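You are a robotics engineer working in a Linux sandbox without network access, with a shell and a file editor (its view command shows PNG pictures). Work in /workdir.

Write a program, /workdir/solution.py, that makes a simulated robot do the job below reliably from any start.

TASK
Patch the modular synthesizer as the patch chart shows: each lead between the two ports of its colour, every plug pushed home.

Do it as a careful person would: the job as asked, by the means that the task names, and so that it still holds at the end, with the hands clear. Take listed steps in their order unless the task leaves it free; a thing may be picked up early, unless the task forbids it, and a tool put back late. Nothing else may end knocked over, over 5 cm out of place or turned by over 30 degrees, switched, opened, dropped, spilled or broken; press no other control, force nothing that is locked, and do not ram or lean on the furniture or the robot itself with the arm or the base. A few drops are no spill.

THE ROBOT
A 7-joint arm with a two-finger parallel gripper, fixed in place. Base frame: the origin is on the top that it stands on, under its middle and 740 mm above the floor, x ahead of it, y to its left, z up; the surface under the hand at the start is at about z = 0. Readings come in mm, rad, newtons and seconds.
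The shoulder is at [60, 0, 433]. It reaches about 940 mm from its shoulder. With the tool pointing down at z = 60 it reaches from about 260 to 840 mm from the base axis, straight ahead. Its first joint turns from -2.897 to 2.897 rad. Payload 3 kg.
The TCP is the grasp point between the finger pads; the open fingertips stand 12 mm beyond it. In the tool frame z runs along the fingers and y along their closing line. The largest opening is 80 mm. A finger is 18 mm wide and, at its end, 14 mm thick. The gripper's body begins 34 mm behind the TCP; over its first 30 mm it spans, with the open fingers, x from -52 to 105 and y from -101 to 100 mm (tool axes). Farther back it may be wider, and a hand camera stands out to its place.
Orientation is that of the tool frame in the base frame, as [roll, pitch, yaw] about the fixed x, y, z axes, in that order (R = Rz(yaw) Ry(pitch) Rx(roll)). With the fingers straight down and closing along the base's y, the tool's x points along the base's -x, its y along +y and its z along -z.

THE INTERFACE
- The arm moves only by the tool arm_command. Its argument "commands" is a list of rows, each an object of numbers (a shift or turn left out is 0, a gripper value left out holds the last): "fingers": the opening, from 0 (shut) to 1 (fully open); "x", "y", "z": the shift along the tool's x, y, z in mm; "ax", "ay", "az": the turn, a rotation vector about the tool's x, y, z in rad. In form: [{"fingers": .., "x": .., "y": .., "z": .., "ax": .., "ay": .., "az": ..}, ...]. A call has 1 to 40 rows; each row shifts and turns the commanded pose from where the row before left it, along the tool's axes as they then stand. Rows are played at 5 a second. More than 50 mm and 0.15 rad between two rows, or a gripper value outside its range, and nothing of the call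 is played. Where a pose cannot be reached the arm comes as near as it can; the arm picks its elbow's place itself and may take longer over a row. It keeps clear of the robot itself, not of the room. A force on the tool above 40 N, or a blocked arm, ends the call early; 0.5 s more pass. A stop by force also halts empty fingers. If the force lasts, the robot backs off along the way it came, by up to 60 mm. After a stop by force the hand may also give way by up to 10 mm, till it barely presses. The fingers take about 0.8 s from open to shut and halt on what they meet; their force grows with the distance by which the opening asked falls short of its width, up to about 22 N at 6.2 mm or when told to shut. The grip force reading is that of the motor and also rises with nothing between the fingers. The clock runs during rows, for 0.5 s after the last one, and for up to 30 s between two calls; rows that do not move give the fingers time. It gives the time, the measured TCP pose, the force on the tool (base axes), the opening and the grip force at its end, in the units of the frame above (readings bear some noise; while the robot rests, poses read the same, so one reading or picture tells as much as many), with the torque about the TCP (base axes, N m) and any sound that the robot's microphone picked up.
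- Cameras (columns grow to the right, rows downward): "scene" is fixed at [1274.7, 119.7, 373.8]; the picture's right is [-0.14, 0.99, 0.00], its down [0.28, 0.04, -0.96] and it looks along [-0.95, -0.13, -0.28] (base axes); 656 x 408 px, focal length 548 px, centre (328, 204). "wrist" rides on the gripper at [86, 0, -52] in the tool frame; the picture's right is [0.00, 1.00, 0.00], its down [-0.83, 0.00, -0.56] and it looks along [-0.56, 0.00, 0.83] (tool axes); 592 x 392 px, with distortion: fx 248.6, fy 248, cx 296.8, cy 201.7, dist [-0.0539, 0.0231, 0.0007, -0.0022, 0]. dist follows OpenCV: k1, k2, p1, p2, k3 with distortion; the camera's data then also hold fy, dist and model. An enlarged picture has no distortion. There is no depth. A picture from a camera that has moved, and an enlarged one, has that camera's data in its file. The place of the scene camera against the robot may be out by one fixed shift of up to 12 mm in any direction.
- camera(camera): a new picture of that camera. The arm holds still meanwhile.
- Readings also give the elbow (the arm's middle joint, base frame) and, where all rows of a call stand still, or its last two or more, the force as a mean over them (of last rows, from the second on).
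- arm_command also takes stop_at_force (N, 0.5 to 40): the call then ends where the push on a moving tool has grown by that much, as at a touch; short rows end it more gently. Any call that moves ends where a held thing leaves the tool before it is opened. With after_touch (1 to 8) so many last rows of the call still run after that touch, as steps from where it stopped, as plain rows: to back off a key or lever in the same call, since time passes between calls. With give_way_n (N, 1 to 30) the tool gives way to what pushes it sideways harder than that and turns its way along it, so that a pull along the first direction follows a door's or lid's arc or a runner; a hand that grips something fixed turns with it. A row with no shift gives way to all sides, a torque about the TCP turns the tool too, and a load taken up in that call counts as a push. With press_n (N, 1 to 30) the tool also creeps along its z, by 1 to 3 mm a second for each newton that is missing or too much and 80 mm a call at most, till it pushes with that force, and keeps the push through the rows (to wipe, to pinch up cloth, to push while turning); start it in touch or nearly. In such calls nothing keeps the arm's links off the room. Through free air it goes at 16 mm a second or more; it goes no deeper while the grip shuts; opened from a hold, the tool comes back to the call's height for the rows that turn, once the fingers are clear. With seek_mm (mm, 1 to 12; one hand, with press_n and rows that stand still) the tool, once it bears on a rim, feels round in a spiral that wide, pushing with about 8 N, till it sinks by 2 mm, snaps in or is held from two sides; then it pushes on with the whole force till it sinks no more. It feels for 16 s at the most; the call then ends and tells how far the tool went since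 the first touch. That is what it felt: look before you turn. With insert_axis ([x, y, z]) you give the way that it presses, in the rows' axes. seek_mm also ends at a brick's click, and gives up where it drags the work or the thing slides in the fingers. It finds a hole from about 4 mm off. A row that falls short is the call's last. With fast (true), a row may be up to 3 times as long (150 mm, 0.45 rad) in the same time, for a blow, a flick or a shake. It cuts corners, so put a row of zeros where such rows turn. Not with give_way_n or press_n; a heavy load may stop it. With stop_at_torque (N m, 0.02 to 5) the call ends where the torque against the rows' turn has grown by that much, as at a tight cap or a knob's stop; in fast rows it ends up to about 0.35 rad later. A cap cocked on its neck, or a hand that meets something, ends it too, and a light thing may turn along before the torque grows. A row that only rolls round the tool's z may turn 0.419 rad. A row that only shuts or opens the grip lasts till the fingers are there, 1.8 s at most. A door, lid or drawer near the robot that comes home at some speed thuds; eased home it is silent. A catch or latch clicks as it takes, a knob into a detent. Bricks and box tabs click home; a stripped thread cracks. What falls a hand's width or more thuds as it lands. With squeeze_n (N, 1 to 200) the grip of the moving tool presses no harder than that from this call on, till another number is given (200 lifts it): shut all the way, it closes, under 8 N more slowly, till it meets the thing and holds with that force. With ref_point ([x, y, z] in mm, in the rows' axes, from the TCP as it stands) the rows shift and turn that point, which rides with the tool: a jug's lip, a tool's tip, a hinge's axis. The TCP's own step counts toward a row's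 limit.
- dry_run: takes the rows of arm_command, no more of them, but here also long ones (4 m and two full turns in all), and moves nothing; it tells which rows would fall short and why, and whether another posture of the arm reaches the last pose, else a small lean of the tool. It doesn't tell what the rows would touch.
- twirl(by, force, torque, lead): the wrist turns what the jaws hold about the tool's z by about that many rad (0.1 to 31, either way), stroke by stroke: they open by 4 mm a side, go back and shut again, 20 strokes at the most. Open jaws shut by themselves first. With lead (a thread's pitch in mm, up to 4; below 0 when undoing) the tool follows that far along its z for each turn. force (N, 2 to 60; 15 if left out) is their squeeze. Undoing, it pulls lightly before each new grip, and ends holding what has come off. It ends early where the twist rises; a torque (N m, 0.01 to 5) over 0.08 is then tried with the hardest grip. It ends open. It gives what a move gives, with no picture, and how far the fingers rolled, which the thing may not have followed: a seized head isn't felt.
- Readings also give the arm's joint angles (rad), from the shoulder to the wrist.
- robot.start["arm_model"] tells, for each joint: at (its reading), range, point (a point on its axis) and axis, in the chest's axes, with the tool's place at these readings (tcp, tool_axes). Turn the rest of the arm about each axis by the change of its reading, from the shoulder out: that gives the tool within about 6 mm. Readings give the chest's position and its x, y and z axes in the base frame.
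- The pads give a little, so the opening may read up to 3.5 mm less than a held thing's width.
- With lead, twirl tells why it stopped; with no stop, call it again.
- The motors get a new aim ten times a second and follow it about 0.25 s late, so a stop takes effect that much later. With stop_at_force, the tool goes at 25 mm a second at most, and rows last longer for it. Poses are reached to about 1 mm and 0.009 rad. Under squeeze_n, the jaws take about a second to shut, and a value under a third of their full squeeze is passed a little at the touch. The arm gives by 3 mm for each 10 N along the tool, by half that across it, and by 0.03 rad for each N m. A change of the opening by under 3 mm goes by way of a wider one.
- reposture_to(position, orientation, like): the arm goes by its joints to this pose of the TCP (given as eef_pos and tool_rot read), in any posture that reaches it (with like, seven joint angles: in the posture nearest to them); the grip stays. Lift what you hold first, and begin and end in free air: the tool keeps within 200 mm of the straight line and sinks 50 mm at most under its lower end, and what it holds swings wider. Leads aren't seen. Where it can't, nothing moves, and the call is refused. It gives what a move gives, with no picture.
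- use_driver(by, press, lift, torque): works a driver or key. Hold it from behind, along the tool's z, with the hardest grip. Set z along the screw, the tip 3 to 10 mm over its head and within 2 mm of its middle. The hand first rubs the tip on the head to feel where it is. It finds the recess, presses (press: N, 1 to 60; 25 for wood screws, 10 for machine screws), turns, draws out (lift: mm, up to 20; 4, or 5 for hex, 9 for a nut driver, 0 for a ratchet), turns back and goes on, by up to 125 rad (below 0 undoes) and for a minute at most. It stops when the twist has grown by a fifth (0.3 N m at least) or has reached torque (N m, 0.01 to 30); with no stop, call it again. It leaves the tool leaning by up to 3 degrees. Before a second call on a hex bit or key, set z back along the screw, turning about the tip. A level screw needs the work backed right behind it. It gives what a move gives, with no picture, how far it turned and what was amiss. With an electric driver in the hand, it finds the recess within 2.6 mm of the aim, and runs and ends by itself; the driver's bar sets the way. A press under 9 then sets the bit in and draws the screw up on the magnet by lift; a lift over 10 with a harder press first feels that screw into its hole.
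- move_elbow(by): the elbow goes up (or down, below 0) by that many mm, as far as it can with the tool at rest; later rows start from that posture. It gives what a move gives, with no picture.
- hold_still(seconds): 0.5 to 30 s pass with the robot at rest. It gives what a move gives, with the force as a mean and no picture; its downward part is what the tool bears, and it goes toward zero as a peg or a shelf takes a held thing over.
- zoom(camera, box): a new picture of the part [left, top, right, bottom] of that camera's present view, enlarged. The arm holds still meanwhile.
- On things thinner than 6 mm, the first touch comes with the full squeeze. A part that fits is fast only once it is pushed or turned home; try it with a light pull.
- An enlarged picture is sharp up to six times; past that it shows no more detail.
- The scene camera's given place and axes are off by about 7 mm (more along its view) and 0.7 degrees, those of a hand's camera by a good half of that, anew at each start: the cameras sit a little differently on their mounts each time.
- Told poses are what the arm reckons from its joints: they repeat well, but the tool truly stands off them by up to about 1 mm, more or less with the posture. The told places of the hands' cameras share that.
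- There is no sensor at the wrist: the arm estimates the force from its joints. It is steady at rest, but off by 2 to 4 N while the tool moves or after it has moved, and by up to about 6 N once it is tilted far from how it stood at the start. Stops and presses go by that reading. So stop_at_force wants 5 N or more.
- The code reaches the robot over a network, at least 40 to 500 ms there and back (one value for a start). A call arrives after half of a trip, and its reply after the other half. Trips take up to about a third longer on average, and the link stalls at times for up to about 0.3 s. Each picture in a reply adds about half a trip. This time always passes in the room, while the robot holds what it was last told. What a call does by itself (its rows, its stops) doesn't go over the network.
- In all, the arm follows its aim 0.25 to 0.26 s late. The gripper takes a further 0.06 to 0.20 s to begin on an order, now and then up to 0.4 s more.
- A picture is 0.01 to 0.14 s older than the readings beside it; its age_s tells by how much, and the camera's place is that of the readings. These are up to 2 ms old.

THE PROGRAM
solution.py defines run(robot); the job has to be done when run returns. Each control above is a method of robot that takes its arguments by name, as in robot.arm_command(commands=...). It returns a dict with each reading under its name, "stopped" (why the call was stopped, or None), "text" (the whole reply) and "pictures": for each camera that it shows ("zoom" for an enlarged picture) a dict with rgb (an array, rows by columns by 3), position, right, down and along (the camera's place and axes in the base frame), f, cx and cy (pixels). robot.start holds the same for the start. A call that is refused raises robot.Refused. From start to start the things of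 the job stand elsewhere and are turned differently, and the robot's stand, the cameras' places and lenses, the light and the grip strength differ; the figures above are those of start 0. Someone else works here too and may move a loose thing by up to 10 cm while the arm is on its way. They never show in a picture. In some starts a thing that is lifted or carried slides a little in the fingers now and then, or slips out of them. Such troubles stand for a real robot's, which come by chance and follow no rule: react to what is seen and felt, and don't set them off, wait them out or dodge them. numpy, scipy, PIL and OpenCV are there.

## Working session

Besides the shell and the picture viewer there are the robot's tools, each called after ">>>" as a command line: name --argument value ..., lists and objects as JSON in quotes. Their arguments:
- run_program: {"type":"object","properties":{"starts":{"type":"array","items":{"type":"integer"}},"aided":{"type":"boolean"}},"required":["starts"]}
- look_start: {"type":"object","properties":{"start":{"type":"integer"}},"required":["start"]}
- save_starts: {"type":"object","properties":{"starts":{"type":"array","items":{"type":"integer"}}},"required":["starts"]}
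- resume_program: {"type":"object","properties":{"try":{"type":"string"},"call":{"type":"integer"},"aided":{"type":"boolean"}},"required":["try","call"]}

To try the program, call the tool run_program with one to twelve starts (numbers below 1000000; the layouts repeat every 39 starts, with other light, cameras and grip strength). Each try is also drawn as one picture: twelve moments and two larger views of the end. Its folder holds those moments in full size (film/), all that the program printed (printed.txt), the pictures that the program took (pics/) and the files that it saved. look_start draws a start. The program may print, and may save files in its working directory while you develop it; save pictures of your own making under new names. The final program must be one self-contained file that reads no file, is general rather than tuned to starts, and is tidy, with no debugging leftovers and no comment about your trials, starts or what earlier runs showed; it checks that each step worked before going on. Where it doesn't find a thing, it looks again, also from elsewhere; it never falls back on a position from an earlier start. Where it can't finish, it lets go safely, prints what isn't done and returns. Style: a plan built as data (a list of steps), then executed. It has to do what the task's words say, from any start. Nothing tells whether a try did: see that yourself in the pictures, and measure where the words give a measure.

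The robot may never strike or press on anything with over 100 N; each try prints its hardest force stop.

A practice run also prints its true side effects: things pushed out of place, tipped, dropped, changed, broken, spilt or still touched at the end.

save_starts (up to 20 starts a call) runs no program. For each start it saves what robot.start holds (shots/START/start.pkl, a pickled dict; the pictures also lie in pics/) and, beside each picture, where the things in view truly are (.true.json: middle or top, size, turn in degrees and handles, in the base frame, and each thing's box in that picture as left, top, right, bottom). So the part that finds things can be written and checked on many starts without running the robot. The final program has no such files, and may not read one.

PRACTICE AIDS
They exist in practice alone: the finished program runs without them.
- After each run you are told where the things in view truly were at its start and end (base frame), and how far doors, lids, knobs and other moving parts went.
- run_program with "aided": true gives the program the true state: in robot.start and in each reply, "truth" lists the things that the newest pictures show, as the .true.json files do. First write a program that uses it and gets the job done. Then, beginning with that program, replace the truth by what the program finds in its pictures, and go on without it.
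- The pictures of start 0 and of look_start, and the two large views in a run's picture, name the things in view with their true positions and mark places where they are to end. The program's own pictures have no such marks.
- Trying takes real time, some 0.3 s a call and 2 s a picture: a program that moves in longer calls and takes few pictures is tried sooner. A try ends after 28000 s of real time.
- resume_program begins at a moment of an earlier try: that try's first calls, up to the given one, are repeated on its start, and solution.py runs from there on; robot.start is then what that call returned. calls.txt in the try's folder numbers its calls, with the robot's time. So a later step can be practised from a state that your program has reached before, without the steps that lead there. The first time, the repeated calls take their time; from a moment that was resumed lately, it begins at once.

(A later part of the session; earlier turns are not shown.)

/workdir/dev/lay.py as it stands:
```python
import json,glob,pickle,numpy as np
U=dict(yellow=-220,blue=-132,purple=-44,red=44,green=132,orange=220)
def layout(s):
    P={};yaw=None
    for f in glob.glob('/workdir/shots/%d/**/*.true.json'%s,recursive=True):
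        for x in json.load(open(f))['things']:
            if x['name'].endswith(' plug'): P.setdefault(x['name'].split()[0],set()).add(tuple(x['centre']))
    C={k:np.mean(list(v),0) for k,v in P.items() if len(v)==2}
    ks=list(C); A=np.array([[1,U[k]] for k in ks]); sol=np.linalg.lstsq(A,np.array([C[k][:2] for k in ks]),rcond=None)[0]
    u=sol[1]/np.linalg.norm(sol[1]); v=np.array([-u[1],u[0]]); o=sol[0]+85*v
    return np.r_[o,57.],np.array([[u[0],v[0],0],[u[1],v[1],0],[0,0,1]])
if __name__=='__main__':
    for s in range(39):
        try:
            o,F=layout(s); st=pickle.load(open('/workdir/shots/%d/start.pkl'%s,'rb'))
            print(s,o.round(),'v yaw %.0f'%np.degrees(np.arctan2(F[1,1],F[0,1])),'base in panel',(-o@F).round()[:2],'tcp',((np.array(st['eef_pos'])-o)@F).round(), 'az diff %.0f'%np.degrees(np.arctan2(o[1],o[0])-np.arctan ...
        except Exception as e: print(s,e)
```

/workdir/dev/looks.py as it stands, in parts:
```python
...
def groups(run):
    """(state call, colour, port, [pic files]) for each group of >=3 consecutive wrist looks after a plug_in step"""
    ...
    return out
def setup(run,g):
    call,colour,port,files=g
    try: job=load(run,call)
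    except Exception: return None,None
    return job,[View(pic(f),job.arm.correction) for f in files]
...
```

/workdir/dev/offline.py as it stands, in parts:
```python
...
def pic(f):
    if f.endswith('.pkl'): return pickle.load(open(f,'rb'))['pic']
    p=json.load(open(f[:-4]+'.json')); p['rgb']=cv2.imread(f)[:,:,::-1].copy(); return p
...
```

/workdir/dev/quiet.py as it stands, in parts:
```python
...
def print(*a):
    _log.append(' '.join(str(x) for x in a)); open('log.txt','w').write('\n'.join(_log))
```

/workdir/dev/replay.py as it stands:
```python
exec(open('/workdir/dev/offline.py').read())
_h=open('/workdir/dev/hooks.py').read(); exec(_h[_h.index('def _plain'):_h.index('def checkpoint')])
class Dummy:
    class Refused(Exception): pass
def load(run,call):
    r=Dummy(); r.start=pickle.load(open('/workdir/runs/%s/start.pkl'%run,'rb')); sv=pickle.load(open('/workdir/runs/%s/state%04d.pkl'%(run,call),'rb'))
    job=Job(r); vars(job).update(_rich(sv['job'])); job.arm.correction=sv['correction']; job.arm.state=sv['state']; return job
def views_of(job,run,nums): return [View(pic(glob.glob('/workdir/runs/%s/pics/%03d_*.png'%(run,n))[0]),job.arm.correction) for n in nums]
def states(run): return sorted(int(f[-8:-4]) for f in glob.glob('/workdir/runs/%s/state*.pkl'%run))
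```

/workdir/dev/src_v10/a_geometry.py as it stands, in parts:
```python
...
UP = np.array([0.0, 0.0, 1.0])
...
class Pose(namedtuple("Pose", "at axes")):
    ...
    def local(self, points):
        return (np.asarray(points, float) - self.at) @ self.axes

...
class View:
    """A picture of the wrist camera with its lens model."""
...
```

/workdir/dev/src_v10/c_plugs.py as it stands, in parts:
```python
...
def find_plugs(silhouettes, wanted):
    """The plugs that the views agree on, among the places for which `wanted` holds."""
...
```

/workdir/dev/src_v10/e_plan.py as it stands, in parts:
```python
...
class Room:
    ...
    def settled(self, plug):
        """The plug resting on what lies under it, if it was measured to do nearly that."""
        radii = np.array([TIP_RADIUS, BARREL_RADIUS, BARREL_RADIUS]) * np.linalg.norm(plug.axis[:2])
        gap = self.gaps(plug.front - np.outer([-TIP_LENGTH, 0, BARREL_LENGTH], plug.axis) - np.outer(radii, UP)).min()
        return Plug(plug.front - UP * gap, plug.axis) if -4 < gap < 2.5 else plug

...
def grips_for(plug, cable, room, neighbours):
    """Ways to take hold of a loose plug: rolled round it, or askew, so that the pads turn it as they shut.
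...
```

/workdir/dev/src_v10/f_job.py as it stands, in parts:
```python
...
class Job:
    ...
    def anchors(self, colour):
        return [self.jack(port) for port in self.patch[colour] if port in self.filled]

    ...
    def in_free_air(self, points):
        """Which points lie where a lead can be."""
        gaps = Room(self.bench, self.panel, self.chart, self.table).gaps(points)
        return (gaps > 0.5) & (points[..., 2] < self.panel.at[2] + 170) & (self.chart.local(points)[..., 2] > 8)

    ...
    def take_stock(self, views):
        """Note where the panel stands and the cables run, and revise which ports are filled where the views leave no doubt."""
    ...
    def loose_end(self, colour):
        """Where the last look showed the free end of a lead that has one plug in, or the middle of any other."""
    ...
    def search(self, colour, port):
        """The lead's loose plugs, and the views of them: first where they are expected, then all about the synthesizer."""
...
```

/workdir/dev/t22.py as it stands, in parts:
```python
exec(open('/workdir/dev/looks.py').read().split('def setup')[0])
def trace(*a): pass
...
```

```bash
cd /workdir; for f in runs/02[2-9]_*/log.txt runs/03*/log.txt; do awk -v f=$f '/^STEP/{s=$3" "$4" c"$NF} /^route none/{print f, s, $0}' $f; done | sed 's/runs.//; s/.log.txt//'
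```

```text
022_start33 purple 5B c311 route none 0 0
022_start33 purple 5B c338 route none 6 5
022_start33 purple 5B c357 route none 0 0
024_start11 orange 4B c80 route none 0 0
024_start11 orange 4B c105 route none 0 0
024_start11 yellow 1B c412 route none 26 26
024_start12 orange 4B c341 route none 0 0
024_start12 orange 4B c366 route none 0 0
024_start12 orange 4B c391 route none 0 0
024_start12 orange 4B c416 route none 0 0
024_start38 orange 5F c145 route none 0 0
024_start38 orange 5F c344 route none 0 0
024_start38 orange 5F c386 route none 0 0
024_start38 orange 5F c422 route none 0 0
027_start19 red 1F c454 route none 0 0
027_start19 red 1F c502 route none 0 0
027_start19 red 1F c520 route none 0 0
027_start19 red 1F c550 route none 0 0
028_start19 red 1F c550 route none 0 0
028_start19 red 1F c582 route none 0 0
029_start48 red 1F c351 route none 19 16
029_start49 blue 4F c197 route none 0 0
029_start49 green 0B c453 route none 12 6
029_start49 green 0B c470 route none 17 16
029_start49 green 0B c489 route none 180 10
029_start49 green 2F c596 route none 2 2
029_start49 green 2F c613 route none 2 2
029_start49 green 2F c630 route none 5 5
031_start126 blue 4F c173 route none 0 0
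031_start126 blue 4F c194 route none 0 0
031_start126 blue 4F c213 route none 0 0
031_start126 blue 4F c232 route none 0 0
031_start126 blue 4F c251 route none 0 0
031_start126 blue 4F c270 route none 0 0
031_start127 blue 4F c391 route none 0 0
031_start127 blue 4F c416 route none 0 0
031_start127 blue 2B c502 route none 0 0
031_start127 blue 2B c538 route none 0 0
031_start127 blue 2B c597 route none 0 0
031_start127 blue 2B c616 route none 0 0
031_start40 green 0B c307 route none 0 0
031_start40 green 0B c372 route none 0 0
031_start87 orange 5F c109 route none 0 0
031_start87 orange 5F c130 route none 0 0
031_start87 orange 5F c156 route none 0 0
031_start87 orange 5F c168 route none 0 0
031_start87 orange 5F c187 route none 0 0
031_start87 orange 5F c214 route none 0 0
032_start121 orange 5F c145 route none 0 0
032_start121 orange 5F c162 route none 0 0
032_start121 orange 5F c178 route none 0 0
032_start165 green 2F c286 route none 6 6
032_start165 green 2F c309 route none 0 0
032_start165 green 2F c349 route none 0 0
032_start165 green 2F c373 route none 0 0
032_start165 green 2F c397 route none 0 0
032_start165 green 2F c425 route none 0 0
032_start17 purple 3B c55 route none 13 13
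032_start17 purple 3B c73 route none 78 74
032_start17 purple 3B c89 route none 94 90
032_start17 purple 3B c106 route none 0 0
032_start17 purple 3B c125 route none 0 0
032_start23 orange 5F c120 route none 0 0
032_start23 orange 5F c140 route none 0 0
032_start23 orange 5F c203 route none 0 0
```

```bash
cd /workdir; cat dev/looks.py; cat dev/offline.py; cat > dev/t32.py <<'EOF'
"""bad lays: what the search found; pickles (job state, plugs, cables) for re-use"""
exec(open('/workdir/dev/looks.py').read().split('def setup')[0])
def trace(*a): pass
import re
cases=[]
for f in sorted(glob.glob('/workdir/runs/029*/log.txt')+glob.glob('/workdir/runs/03*/log.txt')):
    for s in open(f).read().split('STEP ')[1:]:
        if '\nroute none' in s: w=s.split('\n')[0].split(); cases.append((f.split('/')[3],int(w[-1]),w[1],w[2]))
out={}
for run,call,colour,port in cases:
    try:
        job=load(run,call); arm=job.arm
        gs=[g for g in groups(run) if g[0]==call]; plugs=[]
        for g in gs:
            sil=job.take_stock([View(pic(f),arm.correction) for f in g[3]])[colour]
            def wanted(points):
                free = [np.linalg.norm(points - anchor - UP * 18, axis=-1) > 22 for anchor in job.anchors(colour)]
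                return np.all([job.in_free_air(points), *free], axis=0)
            plugs=[job.room().settled(p) for p in find_plugs(sil,wanted)]
            if plugs: break
        room=job.room(but=colour); txt=''
        for p in plugs:
            c=np.sort([g.cost for g in grips_for(p,job.cables[colour],room,[o for o in plugs if o is not p])])
            txt+=' | %s %s grip %.0f n%d'%(job.panel.local(p.front).round(),(p.axis@job.panel.axes).round(1),c[0],np.isfinite(c).sum())
        print(run,call,colour,port,'looks',len(gs),'anch',len(job.anchors(colour)),'pts',len(job.cables[colour]),'end',job.panel.local(job.loose_end(colour)).round(),txt,flush=True)
        out[run,call]=dict(colour=colour,port=port,plugs=[tuple(p) for p in plugs],cables=job.cables,panel=tuple(job.panel),files=g[3])
    except Exception as e: print(run,call,'ERR',repr(e))
pickle.dump(out,open('/workdir/dev/bad.pkl','wb'))
EOF
timeout 570 python3 dev/t32.py
```

```text
exec(open('/workdir/dev/replay.py').read())
import re
def groups(run):
    """(state call, colour, port, [pic files]) for each group of >=3 consecutive wrist looks after a plug_in step"""
    calls=[l.split() for l in open('/workdir/runs/%s/calls.txt'%run) if l[0].isdigit()]
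    cams=[int(c[0]) for c in calls if c[3] in('camera','zoom')]
    files=[f for f in sorted(glob.glob('/workdir/runs/%s/pics/*.png'%run),key=lambda f:int(os.path.basename(f).split('_')[0])) if '000_' not in f]
    steps=[(int(m.group(3)),m.group(1),Port(int(m.group(2)[0]),'FB'.index(m.group(2)[1]))) for m in re.finditer(r'STEP plug_in (\w+) (\w\w) \S+ call (\d+)',open('/workdir/runs/%s/log.txt'%run).read())]
    gs=[]
    for c,f in zip(cams,files):
        if 'wrist' not in f: continue
        if gs and c-gs[-1][-1][0]==2: gs[-1].append((c,f))
        else: gs.append([(c,f)])
    out=[]
    for g in gs:
        st=[s for s in steps if s[0]<=g[0][0]]
        if len(g)>=3 and st and os.path.exists('/workdir/runs/%s/state%04d.pkl'%(run,st[-1][0])): out.append((*st[-1],[f for _,f in g]))
    return out
def setup(run,g):
    call,colour,port,files=g
    try: job=load(run,call)
    except Exception: return None,None
    return job,[View(pic(f),job.arm.correction) for f in files]
def wanted_for(job,colour):
    def wanted(points):
        free=[np.linalg.norm(points-anchor-UP*18,axis=-1)>22 for anchor in job.anchors(colour)]
        return np.all([job.in_free_air(points),*free],axis=0)
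    return wanted
import sys,glob,json,pickle,os,time
import numpy as np,cv2
np.set_printoptions(precision=2,suppress=True,linewidth=170)
def trace(*a): print(*[round(float(x),3) if isinstance(x,(float,np.floating)) else x for x in a])
exec(''.join(open(f).read() for f in sorted(glob.glob('/workdir/src/[a-z]_*.py'))))
def pic(f):
    if f.endswith('.pkl'): return pickle.load(open(f,'rb'))['pic']
    p=json.load(open(f[:-4]+'.json')); p['rgb']=cv2.imread(f)[:,:,::-1].copy(); return p
sys.path.insert(0,'/workdir/dev')
from lay import layout
def draw(sils,plugs,name='view/m.png',half=40,k=5,centres=None):
    rows=[]
    for j,p in enumerate(plugs):
        row=[]
        for s in sils:
            c=s.view.project(middle_of(p))[0]; M=np.array([[k,0,k*(half-c[0])],[0,k,k*(half-c[1])]],float)
            im=cv2.warpAffine(s.view.rgb,M,(2*half*k,2*half*k),flags=cv2.INTER_CUBIC)[:,:,::-1].copy()
            M2=np.array([[k/2,0,k*(half-c[0])-k/4],[0,k/2,k*(half-c[1])-k/4]],float); f=cv2.warpAffine(s.field,M2,im.shape[:2],borderValue=-9)
            cs,_=cv2.findContours((f>0).astype(np.uint8),cv2.RETR_LIST,cv2.CHAIN_APPROX_NONE); cv2.drawContours(im,cs,-1,(255,255,255),1)
            P,cl=outline(p,s.view.pose.at)
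            for u in s.view.project(P[cl])[0]: cv2.circle(im,tuple(int(round(t)) for t in (u-c+half)*k),2,(0,0,0),-1)
            row.append(im)
        rows.append(np.hstack(row))
    cv2.imwrite(name,np.vstack(rows))
029_start48 351 red 1F looks 1 anch 1 pts 80 end [-193.   -7.  -12.]  | [-208.  -84.  -40.] [-0.3 -0.9 -0.3] grip 3 n45
029_start49 197 blue 4F looks 2 anch 1 pts 85 end [-160.  -64.  -27.] 
029_start49 453 green 0B looks 1 anch 1 pts 69 end [-144.  -19.   84.]  | [-127.   41.    7.] [-0.   1.  -0.3] grip 4 n121
029_start49 470 green 0B looks 1 anch 1 pts 63 end [-109.  -83.  -34.]  | [-110.  -81.  -38.] [-0.8  0.4 -0.4] grip 6 n93
029_start49 489 green 0B looks 2 anch 1 pts 83 end [ -47. -157.  -32.]  | [ -52. -160.  -41.] [-0.7 -0.7 -0.1] grip 6 n25
029_start49 596 green 2F looks 1 anch 1 pts 80 end [-155. -129.  -32.]  | [-161. -132.  -38.] [-0.9 -0.5  0.1] grip 27 n1
029_start49 613 green 2F looks 1 anch 1 pts 62 end [-110.  -97.  -46.]  | [-171. -103.  -39.] [-1.   0.2  0.1] grip 23 n2
029_start49 630 green 2F looks 1 anch 1 pts 73 end [-120.  -98.  -45.]  | [-170.  -99.  -41.] [-1.   0.1 -0. ] grip 27 n4
031_start126 173 blue 4F looks 1 anch 1 pts 88 end [-126.  -57.  -29.]  | [-129.  -55.  -34.] [-0.6  0.2 -0.7] grip inf n0
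031_start126 194 blue 4F looks 1 anch 1 pts 85 end [-148.  -47.  -33.]  | [-151.  -46.  -40.] [-0.9  0.3 -0.3] grip inf n0
031_start126 213 blue 4F looks 1 anch 1 pts 89 end [-151.  -48.  -37.]  | [-151.  -46.  -41.] [-0.9  0.2 -0.3] grip inf n0
031_start126 232 blue 4F looks 1 anch 1 pts 93 end [-145.  -47.  -32.]  | [-148.  -46.  -39.] [-1.   0.2 -0. ] grip inf n0
031_start126 251 blue 4F looks 1 anch 1 pts 84 end [-147.  -46.  -35.]  | [-148.  -46.  -41.] [-0.9  0.2 -0.3] grip inf n0
031_start126 270 blue 4F looks 1 anch 1 pts 90 end [-150.  -47.  -35.]  | [-155.  -46.  -41.] [-1.   0.2 -0.1] grip inf n0
031_start127 391 blue 4F looks 2 anch 1 pts 63 end [ 19. -52. -24.] 
031_start127 416 blue 4F looks 1 anch 1 pts 65 end [-48. -92.  57.]  | [-29. -74. -36.] [ 0.6  0.5 -0.6] grip 33 n127
031_start127 502 blue 2B looks 4 anch 0 pts 1 end [-79. 135.   0.] 
031_start127 538 blue 2B looks 4 anch 0 pts 36 end [-76. -27.  26.] 
031_start127 597 blue 2B looks 1 anch 0 pts 61 end [-101.  -36.   22.]  | [-69.  30.   9.] [-0.1  0.9 -0.4] grip inf n0
031_start127 616 blue 2B looks 4 anch 0 pts 0 end [ -60. -184.  -25.] 
031_start40 307 green 0B looks 1 anch 0 pts 100 end [  94. -119.  -34.]  | [164. -97. -41.] [ 0.9  0.3 -0. ] grip 40 n7 | [131. -74. -41.] [ 0.5  0.9 -0. ] grip 21 n30
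031_start40 372 green 0B looks 1 anch 0 pts 85 end [  64. -173.  -39.]  | [ 118. -114.  -40.] [0.5 0.8 0. ] grip 2 n50
031_start87 109 orange 5F looks 1 anch 1 pts 104 end [ 22. -49. -39.]  | [ 22. -47. -36.] [-0.8  0.1 -0.6] grip inf n0
031_start87 130 orange 5F looks 2 anch 1 pts 104 end [ 29. -55. -40.]  | [ 22. -51. -40.] [-0.9  0.1 -0.3] grip inf n0
031_start87 156 orange 5F looks 1 anch 1 pts 134 end [ 26. -53. -33.]  | [ 23. -52. -41.] [-1.   0.1 -0.2] grip inf n0
031_start87 168 orange 5F looks 1 anch 1 pts 118 end [ 31. -55. -45.]  | [ 22. -51. -41.] [-1.   0.1 -0.1] grip inf n0
031_start87 187 orange 5F looks 2 anch 1 pts 111 end [ 35. -55. -40.]  | [ 23. -52. -41.] [-1.   0.1 -0.1] grip inf n0
031_start87 214 orange 5F looks 2 anch 1 pts 75 end [ 27. -54. -31.]  | [ 22. -52. -37.] [-1.   0.1  0. ] grip inf n0
032_start121 145 orange 5F looks 1 anch 1 pts 76 end [138. -60.   0.]  | [141. -64.   2.] [-0.1 -1.  -0.2] grip 14 n78
032_start121 162 orange 5F looks 1 anch 1 pts 99 end [ 94. -87. -30.]  | [ 89. -92. -41.] [-0.5 -0.9 -0.1] grip 42 n6
032_start121 178 orange 5F looks 1 anch 1 pts 88 end [ 92. -92. -40.]  | [ 88. -92. -41.] [-0.5 -0.9 -0.1] grip 41 n5
032_start165 286 green 2F looks 1 anch 1 pts 76 end [-226.   39.   71.]  | [-212.  -38.  -38.] [-0.  -0.9 -0.5] grip 5 n99
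032_start165 309 green 2F looks 4 anch 1 pts 62 end [-215.   30.  -45.] 
032_start165 349 green 2F looks 2 anch 1 pts 64 end [-190.   19.   -5.] 
032_start165 373 green 2F looks 2 anch 1 pts 55 end [-192.   24.   -4.] 
032_start165 397 green 2F looks 2 anch 1 pts 46 end [-193.   25.   -2.] 
032_start165 425 green 2F looks 2 anch 1 pts 79 end [-219.  -22.  -17.] 
032_start17 55 purple 3B looks 1 anch 1 pts 91 end [194. -21.  -6.]  | [169. -75. -39.] [-0.3 -0.9 -0.4] grip 5 n65
032_start17 73 purple 3B looks 1 anch 1 pts 43 end [170. -74. -32.]  | [168. -77. -39.] [-0.3 -0.8 -0.4] grip 4 n75
032_start17 89 purple 3B looks 1 anch 1 pts 49 end [168. -75. -34.]  | [167. -77. -38.] [-0.3 -0.9 -0.4] grip 4 n90
032_start17 106 purple 3B looks 1 anch 1 pts 56 end [110. -55. -27.]  | [110. -56. -35.] [-0.6 -0.3 -0.7] grip inf n0
032_start17 125 purple 3B looks 1 anch 1 pts 84 end [194. -43.  30.]  | [99. 54.  7.] [-0.6  0.8  0. ] grip inf n0
032_start23 120 orange 5F looks 1 anch 1 pts 104 end [115. -56. -25.]  | [114. -52. -33.] [-0.5 -0.2 -0.9] grip inf n0
032_start23 140 orange 5F looks 2 anch 1 pts 83 end [150. -38.  31.] 
032_start23 203 orange 5F looks 1 anch 1 pts 100 end [115. -30.  11.]  | [ 86. -51.  -7.] [0.1 0.1 1. ] grip inf n0
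```

```bash
cd /workdir; cat > dev/t33.py <<'EOF'
import glob,re,numpy as np
rows=[]
for f in sorted(glob.glob('/workdir/runs/02[5-9]_start*/log.txt')+glob.glob('/workdir/runs/03*/log.txt')):
    for s in open(f).read().split('STEP ')[1:]:
        r=re.search(r'route slant (\S+) skew (\S+) lean (\S+) cost (\S+) grip (\S+)',s)
        if not r: continue
        sb=re.search(r'SETBACK (.*)',s); rows.append((float(r[5]),float(r[4]),int(r[1]),int(r[2]),sb[1][:50] if sb else '',f.split('/')[3],' '.join(s.split()[1:3])))
for lo,hi in ((0,2),(2,4),(4,6),(6,9),(9,12),(12,20),(20,99)):
    R=[r for r in rows if lo<=r[0]<hi]; print(lo,hi,len(R),'fail',sum(bool(r[4]) for r in R))
for sk in (0,12,21):
    R=[r for r in rows if abs(abs(r[3])-sk)<4]; print('skew',sk,len(R),'fail',sum(bool(r[4]) for r in R),'insert trouble',sum('slid' in r[4] or 'find' in r[4] or 'slipped' in r[4] for r in R))
for r in sorted(rows):
    if r[0]>=6 or r[4]: print(*r)
EOF
python3 dev/t33.py
```

```text
0 2 211 fail 14
2 4 152 fail 19
4 6 48 fail 7
6 9 22 fail 5
9 12 6 fail 1
12 20 3 fail 1
20 99 4 fail 4
skew 0 322 fail 28 insert trouble 7
skew 12 94 fail 15 insert trouble 3
skew 21 30 fail 8 insert trouble 2
0.4 3.6 54 0 the orange plug isn't where it was seen 031_start128 orange 5F
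1.4 3.1 54 12 the orange plug has slid too far in the fingers 032_start205 orange 5F
1.7 4.2 43 0 the yellow plug didn't find its jack 025_start16 yellow 1B
1.8 3.7 43 0 the green plug has slid too far in the fingers 031_start40 green 0B
1.8 5.2 43 0 the way to the jack is out of reach 025_start77 orange 4B
1.8 6.1 48 0 a move was stopped (stopped in row 21: the force o 032_start136 green 0B
1.8 6.4 43 0 something lay in the hand's way to the yellow plug 025_start50 yellow 1B
1.8 6.6 43 0 the orange plug went in without a snap 031_start88 orange 4B
1.8 6.9 43 0 the orange plug went in without a snap 032_start166 orange 4B
1.9 3.7 43 0 the purple plug slipped out of the fingers 032_start136 purple 5B
1.9 5.4 43 0 the way to the jack is out of reach 025_start50 blue 2B
1.9 5.5 48 0 the way to the jack is out of reach 032_start167 yellow 1B
1.9 6.0 43 0 the fingers missed the green plug's barrel 031_start40 green 0B
1.9 10.9 48 0 something lay in the hand's way to the yellow plug 025_start50 yellow 1B
2.0 3.3 -72 0 the yellow plug slipped out of the fingers 031_start82 yellow 3F
2.0 4.6 -72 0 the fingers missed the yellow plug's barrel 029_start49 yellow 3F
2.3 9.8 48 12 the way to the jack is out of reach 029_start89 yellow 1B
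2.4 8.0 40 0 the yellow plug didn't find its jack 031_start88 yellow 1B
2.5 16.1 40 0 the red plug went in without a snap 029_start58 red 0F
2.6 6.3 48 12 the way to the jack is out of reach 029_start89 yellow 1B
2.6 10.2 48 -12 the fingers missed the green plug's barrel 031_start40 green 0B
2.7 8.0 43 12 the way to the jack is out of reach 025_start50 blue 2B
2.8 14.8 40 0 something lay in the hand's way to the yellow plug 025_start50 yellow 1B
2.8 14.9 40 0 the red plug has slid too far in the fingers 028_start19 red 0F
2.9 4.9 40 -12 something lay in the hand's way to the green plug 032_start167 green 2F
2.9 7.9 40 0 the way to the jack is out of reach 025_start19 blue 2B
3.0 17.6 40 -12 the red plug has slid too far in the fingers 028_start19 red 1F
3.1 11.7 40 12 the way to the jack is out of reach 025_start19 blue 2B
3.1 15.1 40 0 a move was stopped (stopped in row 18: the force o 031_start127 red 1F
3.1 15.6 40 0 the red plug went in without a snap 029_start48 red 0F
3.4 8.2 40 0 the red plug has slid too far in the fingers 025_start21 red 0F
3.5 17.1 40 0 the red plug went in without a snap 029_start49 red 0F
3.9 14.4 40 -21 the way to the plug is out of reach 028_start19 red 1F
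4.0 16.9 48 12 something lay in the hand's way to the yellow plug 025_start50 yellow 1B
4.2 5.3 48 12 the orange plug didn't find its jack 032_start121 orange 5F
4.5 9.4 40 12 something lay in the hand's way to the yellow plug 027_start19 yellow 1B
4.6 14.8 43 0 the way to the jack is out of reach 025_start50 blue 2B
4.7 5.9 48 -21 the green plug has slid too far in the fingers 032_start205 green 2F
4.9 21.7 40 12 something lay in the hand's way to the yellow plug 025_start50 yellow 1B
5.7 12.8 54 0 a move was stopped (stopped in row 3: the force on 029_start49 blue 4F
6.0 9.1 -84 -21  029_start49 blue 4F
6.0 11.3 36 0  025_start21 red 0F
6.0 17.6 36 -12  029_start48 orange 4B
6.1 9.1 -84 -21  029_start43 red 1F
6.4 9.2 43 0  031_start40 orange 4B
6.4 15.9 36 0  029_start43 red 0F
6.6 17.1 -54 0 something lay in the hand's way to the yellow plug 025_start50 yellow 1B
6.7 8.6 43 0  025_start51 orange 4B
6.7 17.2 36 -12  032_start204 orange 4B
6.8 10.3 -84 12 something lay in the hand's way to the orange plug 032_start22 orange 5F
6.8 14.5 -84 21  032_start22 orange 5F
6.9 21.7 43 0  029_start44 orange 5F
7.5 15.4 -84 -21  029_start49 yellow 3F
7.6 8.5 54 0  032_start166 orange 5F
7.7 8.8 -84 -21  032_start22 blue 4F
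7.8 17.7 36 -21  031_start40 green 0B
8.1 9.1 54 12  031_start127 orange 5F
8.4 17.4 36 0 a pose is out of reach 032_start204 green 0B
8.4 19.6 40 -21 the red plug didn't find its jack 031_start82 red 1F
8.5 9.9 -84 -21  032_start18 blue 4F
8.6 10.7 -72 -19 a move was stopped (stopped in row 3: the held thi 032_start23 orange 5F
8.9 15.1 36 0  029_start43 blue 2B
9.8 31.7 40 21  032_start165 green 0B
10.0 12.5 -84 12  032_start18 orange 5F
10.4 18.9 -54 -12  029_start48 blue 2B
10.4 23.1 -54 -12  029_start48 green 0B
10.9 20.0 54 12  031_start40 purple 3B
11.8 18.7 -54 -19 the orange plug isn't where it was seen 032_start23 orange 5F
17.7 24.4 36 21 the fingers missed the blue plug's barrel 031_start127 blue 4F
17.7 35.4 43 -21  029_start49 green 0B
18.4 33.1 54 21  029_start49 green 0B
22.3 38.0 54 -12 the fingers missed the red plug's barrel 027_start19 red 1F
22.6 38.2 36 19 the fingers missed the blue plug's barrel 031_start127 blue 2B
34.3 46.2 -84 12 something lay in the hand's way to the orange plug 032_start121 orange 5F
36.0 41.9 -84 21 something lay in the hand's way to the orange plug 032_start121 orange 5F
```

```bash
cd /workdir; awk '/STEP plug_in green 0B/{c++} c==1' runs/032_start204/log.txt | grep -v '  cand\|^  rise' | cut -c1-200 | tail -32; awk '/STEP plug_in yellow 1B/{c++} c==1' runs/032_start167/log.txt | grep -v '  cand\|^  rise' | cut -c1-200 | tail -22
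```

```text
  move [ 391. -244.  187.] 3 miss 1.6 F 2 [-1.41  0.65  0.52  2.09  0.34  1.39  0.5 ] dq 0.02
  move [ 311. -190.  173.] 3 miss 1.4 F 2 [-1.48  0.37  0.54  2.51  0.35  1.09  0.37] dq 0.01
  move [ 311. -190.  350.] 4 miss 0.8 F 1 [-1.54 -0.19  0.6   2.5   0.52  1.58  0.36] dq 0.01
follow 0.883
rises orange 0.1 0.1
rises yellow -0.2 0.1
rises blue -0.7 -0.1
rises purple -0.4 0.0
route slant 36 skew 0 lean 110 cost 17.4 grip 8.4 n 261 via [  51. -196.   74.] [  8. -29.  28.]
  prepare 2.389 [2.15 2.15 2.35] 9
  reposture [ 0.5   0.3  -0.69  1.98  0.25  0.93  1.24] [ 0.02  0.01 -0.02 -0.01 -0.    0.02 -0.  ] None [0.43 0.08 0.5 ]
  move [ 672. -124.   89.] 8 miss 2.0 F 2 [-0.26  1.07 -0.22  1.41  1.05  1.43  0.55] dq 0.03
pick green [153.66 -74.23 -40.35] [-0.    1.    0.01] refit [-0.09 -0.2   0.48] [1. 1. 1. 1.] held [ 3.09  0.   22.86]
  move [ 672. -105.   52.] 2 miss 0.8 F 2 [-0.22  1.14 -0.23  1.39  1.09  1.39  0.53] dq 0.02
  move [671. -92.  27.] 6 miss 2.8 F 6 [-0.21  1.18 -0.21  1.38  1.1   1.34  0.52] dq 0.02
grip 9.4 [ 0.57 -1.93  2.01]
  move [654. -90. 350.] 13 miss 2.4 F 1 [ 0.5   0.31 -0.69  1.96  0.26  0.95  1.23] dq 0.03
  prepare inf [5.44 5.92  inf] 2
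  reposture [-0.47  0.01  0.18  2.38  0.86  0.55  0.21] [ 0.16 -0.   -0.16  0.   -0.01 -0.    0.01] None [-0.14  0.25  0.07]
  reposture [-1.37 -0.02  1.24  2.53  1.38 -0.1  -0.81] [ 0.03  0.   -0.03 -0.   -0.   -0.    0.  ] None [ 0.31  0.   -0.21]
  reposture [-2.3   0.22  2.11  2.5   1.91 -0.32 -1.83] [ 0.11  0.05 -0.1   0.01 -0.09 -0.05  0.07] None [ 0.14  0.48 -0.3 ]
  move [ 422. -182.  165.] 12 miss 0.7 F 2 [-1.91  0.84  1.24  2.79  0.69 -0.3  -1.95] dq 0.44
  move [369.  14. 116.] 13 miss 120.3 F 3 [-1.59  0.76  0.89  2.98 -0.05 -0.58 -1.24] dq 0.74
held [ 1.74 -0.8   0.2 ] -1.432 0.478
  move [368.  14. 100.] 11 miss 123.4 F 2 [-1.6   0.76  0.9   2.98 -0.05 -0.57 -1.24] dq 0.55
TROUBLE a pose is out of reach
snap 18 setback
  move [ 422. -182.  165.] 11 miss 92.6 F 2 [-1.61  0.78  0.93  2.99  0.01 -0.57 -1.29] dq 0.30
  move [ 479. -206.  350.] 14 miss 15.8 F 2 [-2.87  0.2   2.62  2.75  1.1  -0.16 -1.07] dq 0.58
SETBACK a pose is out of reach
snap 19 setback
HEARD ['heard: thud, thud']
  move [313.   7.  28.] 6 miss 0.4 F 1 [-0.04  0.68 -0.18  2.63  1.55  0.84 -0.24] dq 0.01
grip 9.4 [ 0.07 -0.46  0.07]
  move [313.   7. 350.] 12 miss 2.0 F 1 [ 0.03 -0.42 -0.28  2.72  0.27  1.46  0.47] dq 0.04
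  prepare inf [4.15  inf  inf] 1
  reposture [-0.53 -0.21  0.6   2.47 -0.05  1.56 -0.71] [-0.    0.    0.   -0.   -0.    0.    0.01] None [ 0.27  0.   -0.04]
  refused [-0.53 -0.21  0.61  2.47 -0.05  1.56 -0.7 ] [-1.41  0.26  1.59  2.26 -0.42  1.72 -1.89] it found no way there; nothing moved
  move [359.  -1. 430.] 2 miss 0.8 F 1 [-0.5  -0.33  0.56  2.37 -0.04  1.77 -0.78] dq 0.02
  prepare inf [3.3 inf inf] 1
  reposture [-1.03 -0.09  1.19  2.17 -0.26  1.96 -1.55] [ 0.07  0.01 -0.06 -0.   -0.01  0.01  0.01] None [-0.13 -0.43  0.21]
  refused [-0.96 -0.07  1.13  2.17 -0.27  1.97 -1.54] [-1.65  0.47  1.89  2.15 -0.46  1.92 -2.32] it found no way there; nothing moved
  reposture [-1.29  0.09  1.37  2.23 -0.38  1.56 -1.94] [ 0.05 -0.03 -0.06  0.    0.02 -0.01 -0.02] None [-0.19  0.34  0.16]
  refused [-1.23  0.06  1.31  2.24 -0.36  1.55 -1.96] [-2.07  0.93  2.19  2.52 -0.73  1.35 -3.1 ] it found no way there; nothing moved
TROUBLE the way to the jack is out of reach
snap 13 setback
  prepare 5.74 [2.29 2.36 2.84] 13
  reposture [-0.09 -0.4  -0.16  2.71  0.3   1.48  0.43] [ 0.    0.    0.   -0.    0.   -0.   -0.01] None [-0.06  0.42  0.5 ]
  move [313.   7.  32.] 18 miss 0.6 F 1 [-0.16  0.65 -0.07  2.64  1.53  0.75 -0.23] dq 0.02
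SETBACK the way to the jack is out of reach
snap 14 setback
  withdraw 0 2.445
  move [313. -61. 225.] 12 miss 1.5 F 1 [-0.23 -0.15 -0.36  2.9   0.69  0.96  0.44] dq 0.03
  move [369. -17. 350.] 5 miss 1.3 F 2 [-0.19 -0.47 -0.22  2.81  0.63  1.18  0.84] dq 0.01
```

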